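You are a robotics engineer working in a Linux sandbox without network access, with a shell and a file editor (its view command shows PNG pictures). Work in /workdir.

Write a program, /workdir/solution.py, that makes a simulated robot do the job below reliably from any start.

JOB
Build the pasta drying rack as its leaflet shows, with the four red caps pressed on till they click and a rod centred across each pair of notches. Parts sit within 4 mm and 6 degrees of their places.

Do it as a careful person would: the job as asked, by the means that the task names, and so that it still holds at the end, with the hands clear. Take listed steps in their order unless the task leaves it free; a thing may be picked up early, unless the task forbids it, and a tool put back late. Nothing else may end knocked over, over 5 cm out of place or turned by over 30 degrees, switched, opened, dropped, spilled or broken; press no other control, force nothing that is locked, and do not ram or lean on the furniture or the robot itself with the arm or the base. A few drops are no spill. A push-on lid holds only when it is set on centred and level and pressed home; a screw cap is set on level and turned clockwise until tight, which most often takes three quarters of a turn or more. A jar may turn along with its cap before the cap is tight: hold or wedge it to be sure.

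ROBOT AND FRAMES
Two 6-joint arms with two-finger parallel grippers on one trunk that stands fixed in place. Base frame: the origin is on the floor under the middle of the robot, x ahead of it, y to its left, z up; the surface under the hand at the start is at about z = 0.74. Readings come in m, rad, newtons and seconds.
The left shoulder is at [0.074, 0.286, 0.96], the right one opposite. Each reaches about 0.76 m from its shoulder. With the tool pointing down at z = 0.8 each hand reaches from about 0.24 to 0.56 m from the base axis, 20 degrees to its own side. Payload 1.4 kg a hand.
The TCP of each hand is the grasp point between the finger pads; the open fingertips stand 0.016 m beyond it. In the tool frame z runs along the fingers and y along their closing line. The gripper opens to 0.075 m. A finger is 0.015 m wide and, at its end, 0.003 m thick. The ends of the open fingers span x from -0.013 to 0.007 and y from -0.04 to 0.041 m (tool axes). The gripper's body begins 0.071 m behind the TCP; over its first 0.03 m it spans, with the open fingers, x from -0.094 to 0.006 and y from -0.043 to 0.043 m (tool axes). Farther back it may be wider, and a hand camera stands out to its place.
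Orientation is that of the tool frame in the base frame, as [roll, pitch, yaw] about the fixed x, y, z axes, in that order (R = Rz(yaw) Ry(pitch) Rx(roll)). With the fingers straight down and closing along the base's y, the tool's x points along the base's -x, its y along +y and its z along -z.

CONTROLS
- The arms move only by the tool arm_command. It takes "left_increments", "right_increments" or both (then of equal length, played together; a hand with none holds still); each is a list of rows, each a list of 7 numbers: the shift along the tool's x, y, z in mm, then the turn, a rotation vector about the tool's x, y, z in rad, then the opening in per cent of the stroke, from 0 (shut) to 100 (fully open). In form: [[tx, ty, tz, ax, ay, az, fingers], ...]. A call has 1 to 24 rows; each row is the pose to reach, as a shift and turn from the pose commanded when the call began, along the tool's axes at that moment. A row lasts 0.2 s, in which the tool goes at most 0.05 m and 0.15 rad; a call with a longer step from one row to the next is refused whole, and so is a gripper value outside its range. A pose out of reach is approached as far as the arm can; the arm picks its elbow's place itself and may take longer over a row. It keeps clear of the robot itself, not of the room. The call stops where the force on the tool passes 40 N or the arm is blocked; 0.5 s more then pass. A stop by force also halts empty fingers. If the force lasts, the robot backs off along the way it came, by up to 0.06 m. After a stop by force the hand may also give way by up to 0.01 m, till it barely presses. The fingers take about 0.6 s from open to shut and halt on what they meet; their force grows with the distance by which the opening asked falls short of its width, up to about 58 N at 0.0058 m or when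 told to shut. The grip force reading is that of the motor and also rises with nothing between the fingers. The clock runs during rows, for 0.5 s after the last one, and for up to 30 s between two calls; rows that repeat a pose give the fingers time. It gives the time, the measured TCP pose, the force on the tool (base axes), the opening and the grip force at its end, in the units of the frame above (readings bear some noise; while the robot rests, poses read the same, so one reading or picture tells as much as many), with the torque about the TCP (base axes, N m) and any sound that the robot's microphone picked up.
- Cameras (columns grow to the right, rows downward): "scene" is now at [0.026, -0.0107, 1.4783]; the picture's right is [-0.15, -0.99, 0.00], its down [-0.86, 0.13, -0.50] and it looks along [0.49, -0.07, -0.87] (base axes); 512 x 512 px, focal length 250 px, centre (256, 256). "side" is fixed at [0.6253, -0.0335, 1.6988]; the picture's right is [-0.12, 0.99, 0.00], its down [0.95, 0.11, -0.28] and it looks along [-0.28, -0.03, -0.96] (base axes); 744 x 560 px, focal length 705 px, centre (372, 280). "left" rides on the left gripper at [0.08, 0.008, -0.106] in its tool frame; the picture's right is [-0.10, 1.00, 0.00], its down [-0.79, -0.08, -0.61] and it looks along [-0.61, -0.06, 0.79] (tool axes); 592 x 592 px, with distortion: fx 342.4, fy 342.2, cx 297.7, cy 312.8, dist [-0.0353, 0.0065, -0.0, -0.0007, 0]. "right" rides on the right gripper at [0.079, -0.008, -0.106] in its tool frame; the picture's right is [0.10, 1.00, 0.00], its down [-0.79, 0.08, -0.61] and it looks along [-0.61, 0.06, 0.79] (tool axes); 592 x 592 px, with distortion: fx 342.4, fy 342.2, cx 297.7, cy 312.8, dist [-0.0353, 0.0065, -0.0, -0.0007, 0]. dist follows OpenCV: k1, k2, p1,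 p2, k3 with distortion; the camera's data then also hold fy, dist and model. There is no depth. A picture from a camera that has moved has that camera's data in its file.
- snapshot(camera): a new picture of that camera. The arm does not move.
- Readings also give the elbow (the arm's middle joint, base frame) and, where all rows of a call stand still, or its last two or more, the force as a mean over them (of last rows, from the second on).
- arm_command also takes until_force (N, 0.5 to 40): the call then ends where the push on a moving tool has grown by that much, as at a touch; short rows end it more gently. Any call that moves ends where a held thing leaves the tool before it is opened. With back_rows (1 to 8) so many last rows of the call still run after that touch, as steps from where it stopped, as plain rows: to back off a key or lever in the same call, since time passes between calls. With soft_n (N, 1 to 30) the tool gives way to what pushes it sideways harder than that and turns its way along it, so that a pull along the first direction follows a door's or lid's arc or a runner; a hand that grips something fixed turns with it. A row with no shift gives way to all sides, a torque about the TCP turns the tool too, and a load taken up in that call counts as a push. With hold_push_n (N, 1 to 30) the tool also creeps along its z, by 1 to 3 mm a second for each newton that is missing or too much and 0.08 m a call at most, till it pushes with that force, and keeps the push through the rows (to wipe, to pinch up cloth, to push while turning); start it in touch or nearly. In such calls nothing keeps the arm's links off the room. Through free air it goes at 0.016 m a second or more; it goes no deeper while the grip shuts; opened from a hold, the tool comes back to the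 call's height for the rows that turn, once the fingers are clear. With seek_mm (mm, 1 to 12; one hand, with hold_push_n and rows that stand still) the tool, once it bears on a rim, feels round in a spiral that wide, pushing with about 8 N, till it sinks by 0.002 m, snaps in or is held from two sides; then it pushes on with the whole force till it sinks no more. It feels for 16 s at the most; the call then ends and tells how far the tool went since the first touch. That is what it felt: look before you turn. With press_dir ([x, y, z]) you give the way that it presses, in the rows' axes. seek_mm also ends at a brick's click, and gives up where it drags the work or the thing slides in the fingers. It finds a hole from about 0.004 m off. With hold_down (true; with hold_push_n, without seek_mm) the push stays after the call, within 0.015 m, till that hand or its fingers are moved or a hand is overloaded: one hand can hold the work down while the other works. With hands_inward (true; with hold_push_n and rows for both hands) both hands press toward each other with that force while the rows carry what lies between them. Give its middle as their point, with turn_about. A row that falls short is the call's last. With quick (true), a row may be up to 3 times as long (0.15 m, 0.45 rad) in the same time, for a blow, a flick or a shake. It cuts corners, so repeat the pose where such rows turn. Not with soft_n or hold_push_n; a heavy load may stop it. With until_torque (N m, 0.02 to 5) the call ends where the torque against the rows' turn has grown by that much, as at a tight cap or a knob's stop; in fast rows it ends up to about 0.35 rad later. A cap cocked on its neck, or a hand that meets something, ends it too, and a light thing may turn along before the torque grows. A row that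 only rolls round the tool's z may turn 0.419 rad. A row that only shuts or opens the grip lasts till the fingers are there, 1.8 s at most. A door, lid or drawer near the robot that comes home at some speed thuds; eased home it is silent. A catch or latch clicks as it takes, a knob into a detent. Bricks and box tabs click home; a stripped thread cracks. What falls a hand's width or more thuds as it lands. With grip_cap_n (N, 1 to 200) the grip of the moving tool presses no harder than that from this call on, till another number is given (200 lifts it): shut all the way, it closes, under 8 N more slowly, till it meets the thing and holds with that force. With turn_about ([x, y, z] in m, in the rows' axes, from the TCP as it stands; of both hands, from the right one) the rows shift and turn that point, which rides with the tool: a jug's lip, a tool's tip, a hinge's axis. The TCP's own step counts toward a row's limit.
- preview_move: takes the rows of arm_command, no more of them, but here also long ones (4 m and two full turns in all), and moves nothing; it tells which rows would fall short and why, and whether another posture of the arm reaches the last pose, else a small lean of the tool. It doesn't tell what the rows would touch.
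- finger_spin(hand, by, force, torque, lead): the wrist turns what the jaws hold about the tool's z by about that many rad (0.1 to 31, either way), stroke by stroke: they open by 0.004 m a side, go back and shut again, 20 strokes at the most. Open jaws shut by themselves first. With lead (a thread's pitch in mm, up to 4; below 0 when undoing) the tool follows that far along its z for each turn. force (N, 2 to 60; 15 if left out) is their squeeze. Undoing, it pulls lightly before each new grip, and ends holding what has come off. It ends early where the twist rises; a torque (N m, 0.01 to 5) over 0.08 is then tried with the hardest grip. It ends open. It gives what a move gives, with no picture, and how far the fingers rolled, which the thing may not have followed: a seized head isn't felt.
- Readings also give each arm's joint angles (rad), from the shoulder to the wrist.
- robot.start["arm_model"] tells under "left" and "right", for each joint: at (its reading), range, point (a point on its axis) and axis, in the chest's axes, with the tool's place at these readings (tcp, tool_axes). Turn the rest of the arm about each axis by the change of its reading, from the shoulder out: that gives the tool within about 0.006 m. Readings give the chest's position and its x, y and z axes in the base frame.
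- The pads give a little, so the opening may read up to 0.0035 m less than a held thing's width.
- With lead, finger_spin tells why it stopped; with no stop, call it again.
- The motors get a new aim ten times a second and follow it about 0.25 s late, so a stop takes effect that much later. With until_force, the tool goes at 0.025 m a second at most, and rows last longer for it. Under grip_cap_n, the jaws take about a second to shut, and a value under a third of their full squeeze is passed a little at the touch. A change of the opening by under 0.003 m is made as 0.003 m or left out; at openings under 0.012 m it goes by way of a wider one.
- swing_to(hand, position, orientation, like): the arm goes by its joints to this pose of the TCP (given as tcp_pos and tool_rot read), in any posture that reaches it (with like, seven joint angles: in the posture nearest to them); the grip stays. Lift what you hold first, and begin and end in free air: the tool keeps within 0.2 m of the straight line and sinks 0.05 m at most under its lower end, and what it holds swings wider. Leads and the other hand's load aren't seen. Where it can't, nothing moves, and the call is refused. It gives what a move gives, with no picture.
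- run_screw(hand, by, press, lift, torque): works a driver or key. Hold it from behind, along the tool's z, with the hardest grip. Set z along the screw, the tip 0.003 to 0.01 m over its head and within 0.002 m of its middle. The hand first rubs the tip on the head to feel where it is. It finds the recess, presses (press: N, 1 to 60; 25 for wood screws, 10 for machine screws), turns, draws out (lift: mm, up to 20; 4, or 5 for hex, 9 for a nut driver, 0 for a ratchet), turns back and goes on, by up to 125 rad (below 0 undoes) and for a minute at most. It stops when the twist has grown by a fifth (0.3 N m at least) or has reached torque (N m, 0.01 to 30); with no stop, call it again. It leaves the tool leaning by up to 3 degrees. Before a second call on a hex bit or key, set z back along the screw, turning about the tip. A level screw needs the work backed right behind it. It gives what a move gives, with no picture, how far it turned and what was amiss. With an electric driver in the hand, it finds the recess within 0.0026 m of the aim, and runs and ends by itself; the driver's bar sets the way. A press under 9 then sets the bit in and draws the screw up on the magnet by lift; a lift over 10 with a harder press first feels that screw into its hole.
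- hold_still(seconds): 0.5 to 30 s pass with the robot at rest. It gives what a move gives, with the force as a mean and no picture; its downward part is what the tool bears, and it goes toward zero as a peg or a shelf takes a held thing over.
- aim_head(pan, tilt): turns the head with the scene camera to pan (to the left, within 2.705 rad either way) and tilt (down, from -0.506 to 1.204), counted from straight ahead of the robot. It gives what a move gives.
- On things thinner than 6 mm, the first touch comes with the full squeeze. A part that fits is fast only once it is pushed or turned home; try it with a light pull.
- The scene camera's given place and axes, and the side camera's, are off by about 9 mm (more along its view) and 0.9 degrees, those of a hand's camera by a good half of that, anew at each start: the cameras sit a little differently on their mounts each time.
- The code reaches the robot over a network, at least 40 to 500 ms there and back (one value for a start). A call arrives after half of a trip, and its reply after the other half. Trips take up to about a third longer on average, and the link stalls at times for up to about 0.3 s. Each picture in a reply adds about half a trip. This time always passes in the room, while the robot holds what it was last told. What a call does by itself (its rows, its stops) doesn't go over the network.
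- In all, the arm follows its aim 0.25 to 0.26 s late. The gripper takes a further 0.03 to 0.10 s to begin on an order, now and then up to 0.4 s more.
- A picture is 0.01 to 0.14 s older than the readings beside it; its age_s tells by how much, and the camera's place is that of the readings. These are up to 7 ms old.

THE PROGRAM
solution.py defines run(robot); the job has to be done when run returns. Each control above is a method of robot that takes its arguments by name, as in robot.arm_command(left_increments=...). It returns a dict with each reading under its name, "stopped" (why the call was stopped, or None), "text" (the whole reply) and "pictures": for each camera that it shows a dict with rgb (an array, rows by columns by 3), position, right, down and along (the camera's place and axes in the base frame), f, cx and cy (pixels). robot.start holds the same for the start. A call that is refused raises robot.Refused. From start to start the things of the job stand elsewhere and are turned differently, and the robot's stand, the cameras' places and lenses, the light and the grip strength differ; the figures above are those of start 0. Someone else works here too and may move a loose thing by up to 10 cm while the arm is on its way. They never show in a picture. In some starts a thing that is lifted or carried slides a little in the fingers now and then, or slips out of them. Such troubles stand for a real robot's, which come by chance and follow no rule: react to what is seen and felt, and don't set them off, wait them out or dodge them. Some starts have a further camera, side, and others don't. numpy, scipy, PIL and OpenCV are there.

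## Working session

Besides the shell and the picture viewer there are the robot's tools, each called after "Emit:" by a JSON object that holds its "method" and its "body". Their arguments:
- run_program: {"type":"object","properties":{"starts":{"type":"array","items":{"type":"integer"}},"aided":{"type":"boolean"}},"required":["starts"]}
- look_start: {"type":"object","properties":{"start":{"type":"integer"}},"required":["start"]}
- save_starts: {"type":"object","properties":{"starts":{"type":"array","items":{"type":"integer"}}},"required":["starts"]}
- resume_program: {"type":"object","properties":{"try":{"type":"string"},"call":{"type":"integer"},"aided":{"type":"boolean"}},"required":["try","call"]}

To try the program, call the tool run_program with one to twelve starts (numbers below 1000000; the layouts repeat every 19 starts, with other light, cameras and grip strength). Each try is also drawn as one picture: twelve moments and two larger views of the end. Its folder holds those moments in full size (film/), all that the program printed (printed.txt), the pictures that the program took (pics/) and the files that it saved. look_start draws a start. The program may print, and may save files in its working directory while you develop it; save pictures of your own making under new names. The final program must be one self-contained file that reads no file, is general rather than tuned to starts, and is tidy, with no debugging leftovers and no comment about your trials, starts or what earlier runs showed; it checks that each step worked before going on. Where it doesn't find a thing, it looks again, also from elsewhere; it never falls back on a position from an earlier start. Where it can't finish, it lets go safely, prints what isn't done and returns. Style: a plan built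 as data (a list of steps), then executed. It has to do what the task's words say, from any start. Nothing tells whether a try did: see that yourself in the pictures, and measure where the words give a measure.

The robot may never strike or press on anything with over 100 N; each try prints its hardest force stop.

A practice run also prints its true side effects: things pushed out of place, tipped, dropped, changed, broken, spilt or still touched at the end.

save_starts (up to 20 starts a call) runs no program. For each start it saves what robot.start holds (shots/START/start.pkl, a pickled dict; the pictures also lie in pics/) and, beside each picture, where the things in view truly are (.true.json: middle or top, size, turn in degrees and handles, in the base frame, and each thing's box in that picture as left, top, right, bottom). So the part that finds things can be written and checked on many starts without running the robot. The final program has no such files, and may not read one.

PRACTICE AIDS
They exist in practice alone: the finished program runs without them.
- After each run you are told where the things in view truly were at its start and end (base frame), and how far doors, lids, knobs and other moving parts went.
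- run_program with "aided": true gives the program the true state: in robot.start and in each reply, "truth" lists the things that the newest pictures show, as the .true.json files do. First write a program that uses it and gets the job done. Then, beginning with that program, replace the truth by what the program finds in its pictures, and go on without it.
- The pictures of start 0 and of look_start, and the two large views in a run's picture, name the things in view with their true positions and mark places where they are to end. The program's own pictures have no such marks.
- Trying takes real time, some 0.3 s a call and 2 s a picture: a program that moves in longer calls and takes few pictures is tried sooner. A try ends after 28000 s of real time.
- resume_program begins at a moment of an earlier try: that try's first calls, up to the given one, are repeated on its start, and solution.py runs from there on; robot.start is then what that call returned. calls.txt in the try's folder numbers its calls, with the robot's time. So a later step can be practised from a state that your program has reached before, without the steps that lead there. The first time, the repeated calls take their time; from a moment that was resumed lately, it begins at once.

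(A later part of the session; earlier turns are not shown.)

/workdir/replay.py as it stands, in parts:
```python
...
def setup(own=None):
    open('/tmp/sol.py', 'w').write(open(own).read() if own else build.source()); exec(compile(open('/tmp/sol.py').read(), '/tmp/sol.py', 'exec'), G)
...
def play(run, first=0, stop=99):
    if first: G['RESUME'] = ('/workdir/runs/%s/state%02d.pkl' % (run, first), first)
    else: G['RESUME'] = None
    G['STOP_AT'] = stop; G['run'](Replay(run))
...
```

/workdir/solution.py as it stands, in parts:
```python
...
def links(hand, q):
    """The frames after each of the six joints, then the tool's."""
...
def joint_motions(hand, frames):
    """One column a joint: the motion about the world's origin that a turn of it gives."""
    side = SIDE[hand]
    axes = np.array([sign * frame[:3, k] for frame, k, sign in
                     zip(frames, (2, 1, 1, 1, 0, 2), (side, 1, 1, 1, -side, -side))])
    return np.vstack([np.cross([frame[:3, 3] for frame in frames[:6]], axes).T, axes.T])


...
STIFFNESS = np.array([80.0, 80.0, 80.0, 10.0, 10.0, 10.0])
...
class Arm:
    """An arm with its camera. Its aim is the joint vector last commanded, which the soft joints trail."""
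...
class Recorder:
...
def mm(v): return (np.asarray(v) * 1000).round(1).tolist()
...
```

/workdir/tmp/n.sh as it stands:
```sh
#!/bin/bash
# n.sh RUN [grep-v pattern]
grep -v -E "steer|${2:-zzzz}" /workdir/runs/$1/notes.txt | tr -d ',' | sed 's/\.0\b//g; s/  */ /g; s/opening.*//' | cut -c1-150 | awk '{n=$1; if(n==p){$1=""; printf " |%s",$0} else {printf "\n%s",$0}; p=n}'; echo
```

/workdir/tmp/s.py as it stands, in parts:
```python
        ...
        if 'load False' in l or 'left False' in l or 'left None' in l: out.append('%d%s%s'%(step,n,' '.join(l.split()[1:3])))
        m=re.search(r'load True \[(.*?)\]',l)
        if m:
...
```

```bash
cd /workdir && bash tmp/n.sh 022_start3 "grasp" | cut -c1-230 | sed 's/load True/L/g' | tail -16;  bash tmp/n.sh 022_start1 "grasp" | cut -c1-230 | sed 's/load True/L/g' | tail -28
```

```text
[274] rack ooo.. | L [0 -0 -0 0 0 -0.2] | seated [[-0.4 -1.2 0] [-1.1 -1 0.8]]
[278] rack .oo..o | left True [[-0.4 0.4 0.1] [0.4 0.3 0.1]] | truth rail[0.5 -0.9 0] | ===== 8 fit the near rail clock 383.1 cpu 105.2 | layover right -0.84 [278.3 -74.7 740.1] tilt 0 spin 0.00 [336.2 -30.4 739.8]
[283] miss [[1.1 0.3 7.4]]
[285] miss [[0.3 -0.2 1.7]]
[289] shut 19.1 [0.5 0.8 0.2]
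[291] L [0.1 1 0.5 0.5 -5.9 -1.1] 
[293] rack o..oo. | L [0 -0 0 -0 -0.6 -0]
[295] rack o..oo. | L [0 0 -0 0.1 -0 0.1] | miss [[-2.3 0.9 10.4] [-3.6 1.2 9.7]]
[297] rack o..oo. | L [0 0 0 0.1 0.1 0.1] | miss [[-0 -1.1 3.9] [1.2 -1.4 3.9]]
[298] laid [[-1.5 0.2 -0.6] [-1.6 0.2 0.5]]
[301] truth rail[-1.6 -1 0.1] | choice right -1.29 [334.9 -31.3 739.9] tilt 24 spin 0.00
[305] miss [[-0.7 0.3 7.3]]
[307] miss [[-0.2 0.1 2]]
[311] shut 18.7 [0.2 0.3 1.1]
[312] ['head pan tilt: [0.037 1.026]' 'stopped in row 6 (right hand): the held thing left the tool; the commanded pose is now the measured one'] clock
[313] TROUBLE fit the near rail the right arm was stopped: stopped in row 6 (right hand): the held thing left the tool; the commanded pose is now the  | ===== 19 end clock 425.1 cpu 109.7
[181] rack oooo | L [0 -0 -0 -1.1 -0.3 -1.8] | miss [[0.6 -0.1 7.4] [0.4 -0 7.4]]
[183] rack oooo | L [0 -0 -0 -1 -0.1 -1.7] | miss [[-0.5 -0.2 2.1] [-0.6 -0.2 2.1]]
[185] rack oooo | L [1.3 0.1 4.1 -5.5 27 2.2] | entered [[0.5 0.7 16] [1.1 0.7 16]] | truth post[2.3 0.6 -5]
[187] pressed 3 [12.4 3.6 2.8] [1.9 1.2 3.8] []
[189] rack oooo | L [3.3 -0.2 -1.5 -0.6 178.1 2.3] | seated [[-3.2 -1 4.6] [1.4 0.1 4.4]]
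[193] rack ooooo | left True [[-2.3 -0.9 -0.1] [-1.7 -0.6 -0.1]] | truth post[0.3 -0.2 -0] | ===== 7 fit the far rail clock 276.4 cpu 58.1 | choice right -1.61 [356.6 -98.2 740.1] tilt 36 spin 0.00
[199] miss [[-0.8 0.1 6.2]]
[201] miss [[-0.3 0.6 0.5]]
[205] shut 18.7 [0.1 -0.6 -0.1]
[207] L [-0.2 -0.4 0.3 1.2 -11.4 0.7] 
[212] rack .oo.. | L [-0 -0 0 0.2 3.2 0.4]
[214] rack ooo.. | L [-0 -0 0 0.2 1.6 0.3] | miss [[-3.3 0.2 4.9] [-2.8 0.2 3.6]]
[216] rack .oo.. | L [-0 0 0 0.1 0.6 0.1] | miss [[-0.7 -1.3 0.9] [0.4 -1.4 0.9]]
[218] rack .oo.. | L [-0 -0 0 0 0.6 0.1] | miss [[0.6 0.7 -2.2] [0.7 0.7 -0]]
[220] rack .oo.. | L [-0 -0 0 0 0.3 0.1] | miss [[-0.7 -0.8 6.3] [-0.4 -0.8 6.9]]
[222] rack ooo.. | L [-0 -0 0 -0 0.3 0] | miss [[-1.6 -1.3 -1.9] [-2 -1.3 -1.7]]
[224] rack ooo.. | L [-0 -0 0 -0 0.2 0] | miss [[-0 -1.4 -5.6] [-0.5 -1.3 -6.9]]
[226] rack .oo.. | L [-0 -0 0 -0 0 0] | miss [[-0.8 -1.1 8.3] [-0.7 -1.1 8.3]]
[228] rack .oo.. | L [-0 -0 0 0 0.1 0] | miss [[-1.6 -1.4 2.7] [-1.5 -1.4 1.9]]
[230] rack ooo.. | L [-0 -0 0 -0 0 0] | miss [[-1.2 -1 -0.4] [-1.2 -1 -1.2]]
[232] rack .oo.. | L [-0 -0 0 -0 0.1 0] | miss [[-0.5 -0 -3.2] [0 -0.1 -3.1]]
[234] rack .oo.. | L [-0 -0 0 0 -0.1 0] | miss [[-1.2 -0.1 6.7] [-1 -0.1 7.1]]
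[236] rack ooo.. | L [-0 -0 0 -0 0.1 0] | miss [[-0.9 -0.1 -3.6] [-2 -0 -5.3]]
[238] rack .oo.. | L [-0 -0 0 0 0 0] | miss [[-1.5 -0.2 4.1] [-1.3 -0.3 1.6]]
[240] rack ooo.. | L [-0 -0 -0 -0 0.1 0] | miss [[-1.9 -0.8 -8.1] [-2.5 -0.8 -11.1]]
[242] rack .oo.. | L [-0 -0 0 0 0 0] | miss [[-1 0.2 7.2] [-1.7 0.3 7]]
[244] rack ooo.. | L [-0 -0 0 0 0 0] | miss [[-1.4 0.2 -2.7] [-2.2 0.2 -3.7]]
[245] TROUBLE fit the far rail the right arm does not settle | ===== 19 end clock 331.3 cpu 66.48
```

```bash
cd /workdir && cat > tmp/t7.py <<'E'
import sys,pickle,numpy as np; sys.path.insert(0,'/workdir'); import replay; RUN=sys.argv[1]; replay.setup('/workdir/runs/%s/solution.py'%RUN); G=replay.G; globals().update({k:v for k,v in G.items() if k!='__name__'})
G['VERBOSE']=1
def nt(*a):
    if a[0]=='   steer': print(Recorder.current.count,*[str(np.array(x).round().astype(int)) if isinstance(x,list) else x for x in a[1:]], 'lag',(np.array(mm(A.aim-A.q))).round().astype(int))
    if a[0]=='  miss': print('     ',a[1][0])
G['note']=nt
st=Arm.steer
def s2(self,*a,**k):
    global A; A=self; return st(self,*a,**k)
Arm.steer=s2
replay.play(RUN,int(sys.argv[2]),int(sys.argv[2])+1); print(A.q,mm(A.lags))
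E
python3 tmp/t7.py 022_start1 7 | tail -34; python3 tmp/t7.py 022_start6 3 | sed -n 6,26p
```

```text
215 [ -1 -25  68 -66   3  -6] lead [ -5 -24   5 -18  10  -4] got [ -4 -22  56 -55   4  -5] lag [ -2 -27  17 -29  10  -5]
      [-0.7, -1.3, 0.9]
217 [ 0  0  4 -6 -6 -2] lead [ -2 -23   9 -24  -9  -5] got [ -1  -2  14 -19 -11  -2] lag [ -2 -21  -1 -12  -4  -6]
      [0.6, 0.7, -2.2]
219 [  0  10 -47  41   2  -2] lead [-3  9 -8  6  7 -8] got [ -1  11 -46  44   3  -4] lag [-2  8 -9  3  6 -6]
      [-0.7, -0.8, 6.3]
221 [  0   0  21 -21  -2   0] lead [ -3   9   5 -12  -6  -8] got [ -2   4  19 -12  -8  -4] lag [ -1   4   7 -20   0  -5]
      [-1.6, -1.3, -1.9]
223 [  5  -7  11 -18  12   0] lead [  3 -14   5 -15   7  -8] got [  4  -4  22 -26   7  -7] lag [  4 -17  -5  -8  12  -1]
      [-0.0, -1.4, -5.6]
225 [  2   0 -45  34   2   4] lead [  3 -16  -9   5  11   3] got [  0   0 -56  47   1   2] lag [  5 -16   2  -8  12   5]
      [-0.8, -1.1, 8.3]
227 [  1   0  20 -20   0   1] lead [  4 -13   5 -14  10   4] got [  0   4  16 -10   0   0] lag [  5 -17  10 -24  10   5]
      [-1.6, -1.4, 2.7]
229 [  1   0  12 -17   0   1] lead [  4 -13   6 -20  10   4] got [ 0  5  4 -8  0  0] lag [  6 -18  14 -30  10   6]
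      [-1.2, -1.0, -0.4]
231 [ 1  0  0 -6  0  1] lead [  4 -14   8 -27   9   4] got [  0   1   9 -13   0   4] lag [  5 -16  -1 -20   9   1]
      [-0.5, -0.0, -3.2]
233 [  0   7 -48  38   0  -3] lead [ 5  9 -8  5  9 -4] got [  0   4 -43  38   0  -2] lag [  5  13 -13   4   9  -5]
      [-1.2, -0.1, 6.7]
235 [  0   3  16 -17   1  -2] lead [  4  16   9 -20   9  -6] got [  0   7  28 -24  -1  -8] lag [  4  11  -3 -13  11  -1]
      [-0.9, -0.1, -3.6]
237 [  0   4 -44  31   4   4] lead [ 3 14 -9  5 10  3] got [  2  10 -46  36   9   4] lag [ 1  8 -7  0  5  2]
      [-1.5, -0.2, 4.1]
239 [ -4 -11  33 -32  -8   0] lead [ -2 -14   6 -17  -4   1] got [ -4  -2  47 -35  -5  -3] lag [ -2 -22  -8 -14  -7   4]
      [-1.9, -0.8, -8.1]
241 [ -2  -2 -52  34  -3   2] lead [ -3 -20 -13   5  -8   3] got [ -3  -9 -44  30  -4  -2] lag [ -2 -13 -21   9  -7   7]
      [-1.0, 0.2, 7.2]
243 [ -2   0  20 -21   0   2] lead [ -3 -12   4 -14  -8   5] got [ -2   4  30 -26  -1  -2] lag [ -2 -16  -6  -9  -6   9]
      [-1.4, 0.2, -2.7]
245 [ -2   7 -47  32   0   2] lead [ -3   8 -13   6  -6   7] got [ -2   9 -49  36  -4   4] lag [ -3   7 -10   2  -2   5]
fit the far rail: the right arm does not settle
Not done: fit the far rail; fit the near rail; fit the far left cap; fit the far right cap; fit the near left cap; fit the near right cap; fit the rod 1; fit the rod 2; fit the rod 3; fit the rod 4; fit the rod 5; fit the rod 6
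[0.5034 0.6907 0.9069 0.9475 1.8951 0.4723] [[-2.2, -19.8, -10.1, -13.6, -5.9, -2.8], [4.0, 11.7, 2.3, 7.7, 8.7, 3.4]]
      [-1.4, -4.0, 4.6]
121 [  4 -12  44 -47   0   3] lead [  6 -16   7 -13 -10   5] got [  4  -3  37 -34  -5   1] lag [  6 -25  14 -26  -5   6]
      [-3.0, -1.7, -4.3]
123 [  0 -19   0   0   3   4] lead [  6 -24  10 -22   6   6] got [  4 -21  12 -16  10   6] lag [  2 -22  -2  -6   0   5]
      [0.5, 1.6, 3.2]
125 [-6  6  0  0 -7  0] lead [-3  8 -6 -2 -6  4] got [-5  1  3 -2 -7  2] lag [-4 14 -9  0 -7  3]
      [0.0, 2.9, 2.5]
127 [-4  8 -7  8  0  0] lead [ -3  14 -12   9  -7   4] got [-3  5 -6  7 -2  1] lag [ -5  18 -14  10  -5   3]
      [-0.3, 1.6, 1.0]
129 [-3  2  0  1  0  0] lead [ -5  19 -18  14  -7   2] got [-1  8 -8 10 -1  2] lag [ -7  12 -10   4  -6   0]
      [-2.4, 0.1, -2.2]
131 [ -3   0 -30  25   0   0] lead [ -7  14 -15   9  -7   0] got [ -4  10 -52  41  -3  -1] lag [-6  4  6 -7 -4  1]
      [0.5, 0.4, 5.0]
133 [  0 -30  77 -60   0   2] lead [ -6 -11   9 -16  -6   4] got [ -2 -16  70 -54  -2   3] lag [ -5 -26  16 -21  -4   3]
      [-2.2, -2.6, -7.4]
135 [  0 -27   4   0  -2   2] lead [ -5 -26  13 -20  -7   3] got [ -1 -30  18 -13  -3   2] lag [ -4 -22   0  -7  -6   4]
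      [0.4, -0.7, 2.8]
137 [ 0  9 -5  0 -3  0] lead [ -4  10 -11  -6  -8   4] got [-1  1  3 -4 -3  0] lag [ -4  18 -18  -2  -9   4]
      [1.4, -0.2, 2.2]
139 [  0  12 -16  13  -4   0] lead [ -4  18 -20   5 -10   3] got [  0  18 -29  18  -4   1] lag [ -4  12  -8   0 -10   2]
      [1.8, 0.7, 0.8]
```

```bash
cd /workdir && cat > tmp/t8.py <<'E'
import sys,pickle,numpy as np; sys.path.insert(0,'/workdir'); import replay; RUN=sys.argv[1]; replay.setup('/workdir/runs/%s/solution.py'%RUN); G=replay.G; globals().update({k:v for k,v in G.items() if k!='__name__'})
G['note']=lambda *a:None
I=lambda v:np.array(mm(v)).round().astype(int)
tk=Arm.take_reading; cm=Arm.command; pc=Arm.picture
def c(self,aims):
    q0=self.q; cm(self,aims); r=Recorder.current.last; h=self.hand; fr=links(h,self.q); J=joint_motions(h,fr); F=np.array(r[h+'_force']); T=np.array(r[h+'_torque'])+np.cross(fr[-1][:3,3],F)
    n=Recorder.current.count; L=Recorder.current.robot.log
    if n>=int(sys.argv[3]): print(n,'rows',len(L[n][1][h+'_increments']),'dt %.1f'%(r['clock']-[l[2]['clock'] for l in L[:n] if 'clock' in l[2]][-1]),'moved',I(self.q-q0),'lag',I(self.aim-self.q),'tau/K',I(-J.T@np.r_[F,T]/STIFFNESS))
def p(self,*a,**k):
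    q0=self.q; v=pc(self,*a,**k)
    if Recorder.current.count>=int(sys.argv[3]): print('      crept',I(self.q-q0))
    return v
Arm.command=c; Arm.picture=p
replay.play(RUN,int(sys.argv[2]),int(sys.argv[2])+1)
E
python3 tmp/t8.py 022_start1 7 213 | head -36
```

```text
213 rows 7 dt 2.6 moved [ -7 -12  93 -72   7   4] lag [ -4 -25   6 -21  11   3] tau/K [ 2 -1 -1 -2 -2  0]
      crept [ 1 -1  4 -2  1  2]
215 rows 3 dt 1.7 moved [ -4 -22  56 -55   4  -5] lag [ -2 -27  17 -29  10  -5] tau/K [ -4   3  14 114  13 -15]
      crept [ 1 -4  8 -5  0  0]
217 rows 1 dt 1.3 moved [ -1  -2  14 -19 -11  -2] lag [ -2 -21  -1 -12  -4  -6] tau/K [ -7   2   4  32  15 -11]
      crept [ 1 -1  1  0  2  2]
219 rows 2 dt 1.4 moved [ -1  11 -46  44   3  -4] lag [-2  8 -9  3  6 -6] tau/K [   7  -17  -33 -222  -13   17]
      crept [ 2 -1  2  0  2  2]
221 rows 2 dt 1.5 moved [ -2   4  19 -12  -8  -4] lag [ -1   4   7 -20   0  -5] tau/K [-4  7  6 21  6  0]
      crept [ 1 -3  7 -5  1  3]
223 rows 2 dt 1.5 moved [  4  -4  22 -26   7  -7] lag [  4 -17  -5  -8  12  -1] tau/K [ -8   7  25 196  27 -24]
      crept [ 1 -2  4 -2  1  2]
225 rows 3 dt 1.6 moved [  0   0 -56  47   1   2] lag [  5 -16   2  -8  12   5] tau/K [ -3   2  16 140   9 -15]
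      crept [ 1 -3  6 -4  1  1]
227 rows 2 dt 1.4 moved [  0   4  16 -10   0   0] lag [  5 -17  10 -24  10   5] tau/K [-1  4  9 64  2 -3]
      crept [ 1 -4  7 -4  0  1]
229 rows 2 dt 1.6 moved [ 0  5  4 -8  0  0] lag [  6 -18  14 -30  10   6] tau/K [ 1  6  8 37 -2  3]
      crept [ 1 -4  6 -3  0  1]
231 rows 1 dt 1.2 moved [  0   1   9 -13   0   4] lag [  5 -16  -1 -20   9   1] tau/K [-2 -8  0 42 13 -3]
      crept [ 1 -2  5 -4  0  0]
233 rows 2 dt 1.4 moved [  0   4 -43  38   0  -2] lag [  5  13 -13   4   9  -5] tau/K [   6  -18  -25 -142   -7   14]
      crept [ 1 -3  6 -4  0  1]
235 rows 2 dt 1.4 moved [  0   7  28 -24  -1  -8] lag [  4  11  -3 -13  11  -1] tau/K [  5  -2  -1  -3 -10   0]
      crept [ 1 -3  6 -4  2  1]
237 rows 3 dt 1.7 moved [  2  10 -46  36   9   4] lag [ 1  8 -7  0  5  2] tau/K [ 2  9 13 78 -1  3]
      crept [ 1 -2  3 -1 -1  1]
239 rows 2 dt 1.5 moved [ -4  -2  47 -35  -5  -3] lag [ -2 -22  -8 -14  -7   4] tau/K [-4  0 -1 -5  9  2]
      crept [ 1 -3  5 -2  1  2]
241 rows 4 dt 1.9 moved [ -3  -9 -44  30  -4  -2] lag [ -2 -13 -21   9  -7   7] tau/K [  2 -13 -10 -26  -3   6]
      crept [ 1 -1  0  2  0  2]
243 rows 2 dt 1.5 moved [ -2   4  30 -26  -1  -2] lag [ -2 -16  -6  -9  -6   9] tau/K [ -5   3  12  96  12 -11]
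      crept [ 1 -4  6 -3  0  1]
245 rows 3 dt 1.7 moved [ -2   9 -49  36  -4   4] lag [ -3   7 -10   2  -2   5] tau/K [ -4   9  18 122   4  -8]
fit the far rail: the right arm does not settle
Not done: fit the far rail; fit the near rail; fit the far left cap; fit the far right cap; fit the near left cap; fit the near right cap; fit the rod 1; fit the rod 2; fit the rod 3; fit the rod 4; fit the rod 5; fit the rod 6
```

```bash
cd /workdir && ls -la . src tmp | head -120 && wc -l src/*.py && cat build.py
```

```text
.:
total 132
drwxr-xr-x  8 agent agent  4096 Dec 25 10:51 .
drwxr-xr-x 22 root  root   4096 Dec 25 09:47 ..
-rw-r--r--  1 agent agent  1140 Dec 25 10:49 build.py
drwxr-xr-x  2 agent agent  4096 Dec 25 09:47 pics
-rw-r--r--  1 agent agent  3265 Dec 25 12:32 replay.py
drwxr-xr-x 32 agent agent  4096 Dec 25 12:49 runs
drwxr-xr-x 21 agent agent  4096 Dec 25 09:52 shots
-rw-r--r--  1 agent agent 89016 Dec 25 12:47 solution.py
drwxr-xr-x  2 agent agent  4096 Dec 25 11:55 src
drwxr-xr-x  3 agent agent  4096 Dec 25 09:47 start0
drwxr-xr-x  2 agent agent  4096 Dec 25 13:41 tmp

src:
total 128
drwxr-xr-x 2 agent agent  4096 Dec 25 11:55 .
drwxr-xr-x 8 agent agent  4096 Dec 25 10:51 ..
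-rw-r--r-- 1 agent agent  5487 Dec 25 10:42 a_geom.py
-rw-r--r-- 1 agent agent  8498 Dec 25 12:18 b_shapes.py
-rw-r--r-- 1 agent agent  6116 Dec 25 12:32 c_belief.py
-rw-r--r-- 1 agent agent 13096 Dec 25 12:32 d_view.py
-rw-r--r-- 1 agent agent 14654 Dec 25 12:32 e_world.py
-rw-r--r-- 1 agent agent  3341 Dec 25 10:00 exp_common.py
-rw-r--r-- 1 agent agent 12210 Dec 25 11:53 f_arm.py
-rw-r--r-- 1 agent agent  5488 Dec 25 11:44 g_grasp.py
-rw-r--r-- 1 agent agent  3729 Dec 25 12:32 h_search.py
-rw-r--r-- 1 agent agent  9733 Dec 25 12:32 i_handle.py
-rw-r--r-- 1 agent agent  3604 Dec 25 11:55 x_dev.py
-rw-r--r-- 1 agent agent  4670 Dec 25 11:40 y_steps.py
-rw-r--r-- 1 agent agent  1499 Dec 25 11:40 z_plan.py
-rw-r--r-- 1 agent agent   220 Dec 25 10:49 zz_dev.py

tmp:
total 84556
drwxr-xr-x 2 agent agent     4096 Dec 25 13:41 .
drwxr-xr-x 8 agent agent     4096 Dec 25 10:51 ..
-rw-r--r-- 1 agent agent   611498 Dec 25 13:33 a.png
-rw-r--r-- 1 agent agent  1442652 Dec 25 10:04 cal1.pkl
-rw-r--r-- 1 agent agent     2792 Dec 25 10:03 cal1.py
-rw-r--r-- 1 agent agent  1465062 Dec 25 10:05 cal2.pkl
-rw-r--r-- 1 agent agent     1871 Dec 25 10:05 cal2.py
-rw-r--r-- 1 agent agent     3431 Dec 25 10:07 cal3.py
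-rw-r--r-- 1 agent agent     3487 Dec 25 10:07 cal4.py
-rw-r--r-- 1 agent agent  1468848 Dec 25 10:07 cal5.pkl
-rw-r--r-- 1 agent agent     1555 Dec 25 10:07 cal5.py
-rw-r--r-- 1 agent agent 26296778 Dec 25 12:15 capfit.pkl
-rw-r--r-- 1 agent agent     1375 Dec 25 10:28 col.py
-rw-r--r-- 1 agent agent      613 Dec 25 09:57 crop.py
-rw-r--r-- 1 agent agent     1826 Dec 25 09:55 e1.py
-rw-r--r-- 1 agent agent     1398 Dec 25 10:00 e2.py
-rw-r--r-- 1 agent agent     2031 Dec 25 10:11 e3.py
-rw-r--r-- 1 agent agent     2216 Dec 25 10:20 e4.py
-rw-r--r-- 1 agent agent     1531 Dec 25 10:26 e5.py
-rw-r--r-- 1 agent agent      378 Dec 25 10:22 f1.py
-rw-r--r-- 1 agent agent     1769 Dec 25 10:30 f2.py
-rw-r--r-- 1 agent agent     1626 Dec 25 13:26 force.py
-rw-r--r-- 1 agent agent     1032 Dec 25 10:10 fr.py
-rw-r--r-- 1 agent agent     1486 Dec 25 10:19 k1.py
-rw-r--r-- 1 agent agent     1104 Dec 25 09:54 kin.py
-rw-r--r-- 1 agent agent     1076 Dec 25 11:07 lag.py
-rw-r--r-- 1 agent agent      568 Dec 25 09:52 lay.py
-rw-r--r-- 1 agent agent      824 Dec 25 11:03 ld.py
-rw-r--r-- 1 agent agent   882011 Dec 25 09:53 leaf.png
-rw-r--r-- 1 agent agent  1052900 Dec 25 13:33 m.png
-rw-r--r-- 1 agent agent  2254594 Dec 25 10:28 m2.png
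-rw-r--r-- 1 agent agent      523 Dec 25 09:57 mont.py
-rwxr-xr-x 1 agent agent      253 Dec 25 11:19 n.sh
-rw-r--r-- 1 agent agent    10218 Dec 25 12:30 o.txt
-rw-r--r-- 1 agent agent      107 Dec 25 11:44 o1.txt
-rw-r--r-- 1 agent agent      185 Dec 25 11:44 o2.txt
-rw-r--r-- 1 agent agent     1246 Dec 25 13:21 ov.py
-rw-r--r-- 1 agent agent  1113925 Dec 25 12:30 ov441.png
-rw-r--r-- 1 agent agent  1337167 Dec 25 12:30 ov444.png
-rw-r--r-- 1 agent agent  1360041 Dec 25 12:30 ov446.png
-rw-r--r-- 1 agent agent  1361292 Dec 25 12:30 ov458.png
-rw-r--r-- 1 agent agent  4430878 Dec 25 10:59 ov49.png
-rw-r--r-- 1 agent agent  4416235 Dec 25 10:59 ov59.png
-rw-r--r-- 1 agent agent  4396727 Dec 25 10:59 ov61.png
-rw-r--r-- 1 agent agent  4059552 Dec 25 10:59 ov83.png
-rw-r--r-- 1 agent agent  4033880 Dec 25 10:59 ov85.png
-rw-r--r-- 1 agent agent  4061881 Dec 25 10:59 ov89.png
-rw-r--r-- 1 agent agent  4054181 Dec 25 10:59 ov91.png
-rw-r--r-- 1 agent agent  4033974 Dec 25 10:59 ov94.png
-rw-r--r-- 1 agent agent     1616 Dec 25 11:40 p1.py
-rw-r--r-- 1 agent agent     1475 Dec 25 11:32 p2.py
-rw-r--r-- 1 agent agent      723 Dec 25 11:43 p3.py
-rw-r--r-- 1 agent agent      407 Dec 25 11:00 pic.py
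-rw-r--r-- 1 agent agent     1200 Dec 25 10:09 reach.py
-rw-r--r-- 1 agent agent     1668 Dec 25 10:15 rect.py
-rw-r--r-- 1 agent agent     1444 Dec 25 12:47 s.py
-rw-r--r-- 1 agent agent     3402 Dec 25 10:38 s1.py
-rw-r--r-- 1 agent agent   791129 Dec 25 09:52 scene0.png
-rw-r--r-- 1 agent agent  1345330 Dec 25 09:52 side0.png
-rw-r--r-- 1 agent agent  3380638 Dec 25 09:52 sides0.png
-rw-r--r-- 1 agent agent  3516681 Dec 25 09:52 sides1.png
-rw-r--r-- 1 agent agent  3156955 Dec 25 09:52 sides2.png
-rw-r--r-- 1 agent agent     1481 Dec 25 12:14 t.py
-rw-r--r-- 1 agent agent     2239 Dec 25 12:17 t2.py
-rw-r--r-- 1 agent agent     1032 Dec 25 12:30 t3.py
-rw-r--r-- 1 agent agent     1924 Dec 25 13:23 t4.py
-rw-r--r-- 1 agent agent     1106 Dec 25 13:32 t5.py
-rw-r--r-- 1 agent agent      793 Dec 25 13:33 t6.py
-rw-r--r-- 1 agent agent      664 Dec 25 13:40 t7.py
-rw-r--r-- 1 agent agent     1074 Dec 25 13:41 t8.py
-rw-r--r-- 1 agent agent     1073 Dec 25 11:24 tri.py
-rw-r--r-- 1 agent agent     2996 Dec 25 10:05 v0.py
-rw-r--r-- 1 agent agent     1057 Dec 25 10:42 z.py
  157 src/a_geom.py
  162 src/b_shapes.py
  145 src/c_belief.py
  232 src/d_view.py
  253 src/e_world.py
   69 src/exp_common.py
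  235 src/f_arm.py
   94 src/g_grasp.py
   75 src/h_search.py
  231 src/i_handle.py
   66 src/x_dev.py
   97 src/y_steps.py
   44 src/z_plan.py
   10 src/zz_dev.py
 1870 total
"""build.py [final] [resume=RUN:STEP] [stop=N] [out=file]"""
import glob, sys, re
def source(final=False):
    files = sorted(f for f in glob.glob('/workdir/src/*.py') if 'exp_common' not in f and not (final and f.endswith('_dev.py')))
    text = '\n'.join(open(f).read() for f in files)
    if final:
        text = ''.join(l for l in text.splitlines(True) if not l.rstrip().endswith('#dev'))
        text = text.replace(' if not RESUME else None', '')
    return text
if __name__ == '__main__':
    a = dict(x.split('=') if '=' in x else (x, 1) for x in sys.argv[1:])
    text = source('final' in a)
    if 'resume' in a:
        run, step = a['resume'].split(':'); path = '/workdir/runs/%s/state%02d.pkl' % (run, int(step))
        text = text.replace('RESUME = None', 'RESUME = (%r, %d)' % (path, int(step)))
        print([l for l in open('/workdir/runs/%s/notes.txt' % run) if '===== %d ' % int(step) in l])
    if 'stop' in a: text = text.replace('STOP_AT = 99', 'STOP_AT = %s' % a['stop'])
    compile(text, 'solution.py', 'exec'); open(a.get('out', '/workdir/solution.py'), 'w').write(text); print(len(text.splitlines()), 'lines')
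```

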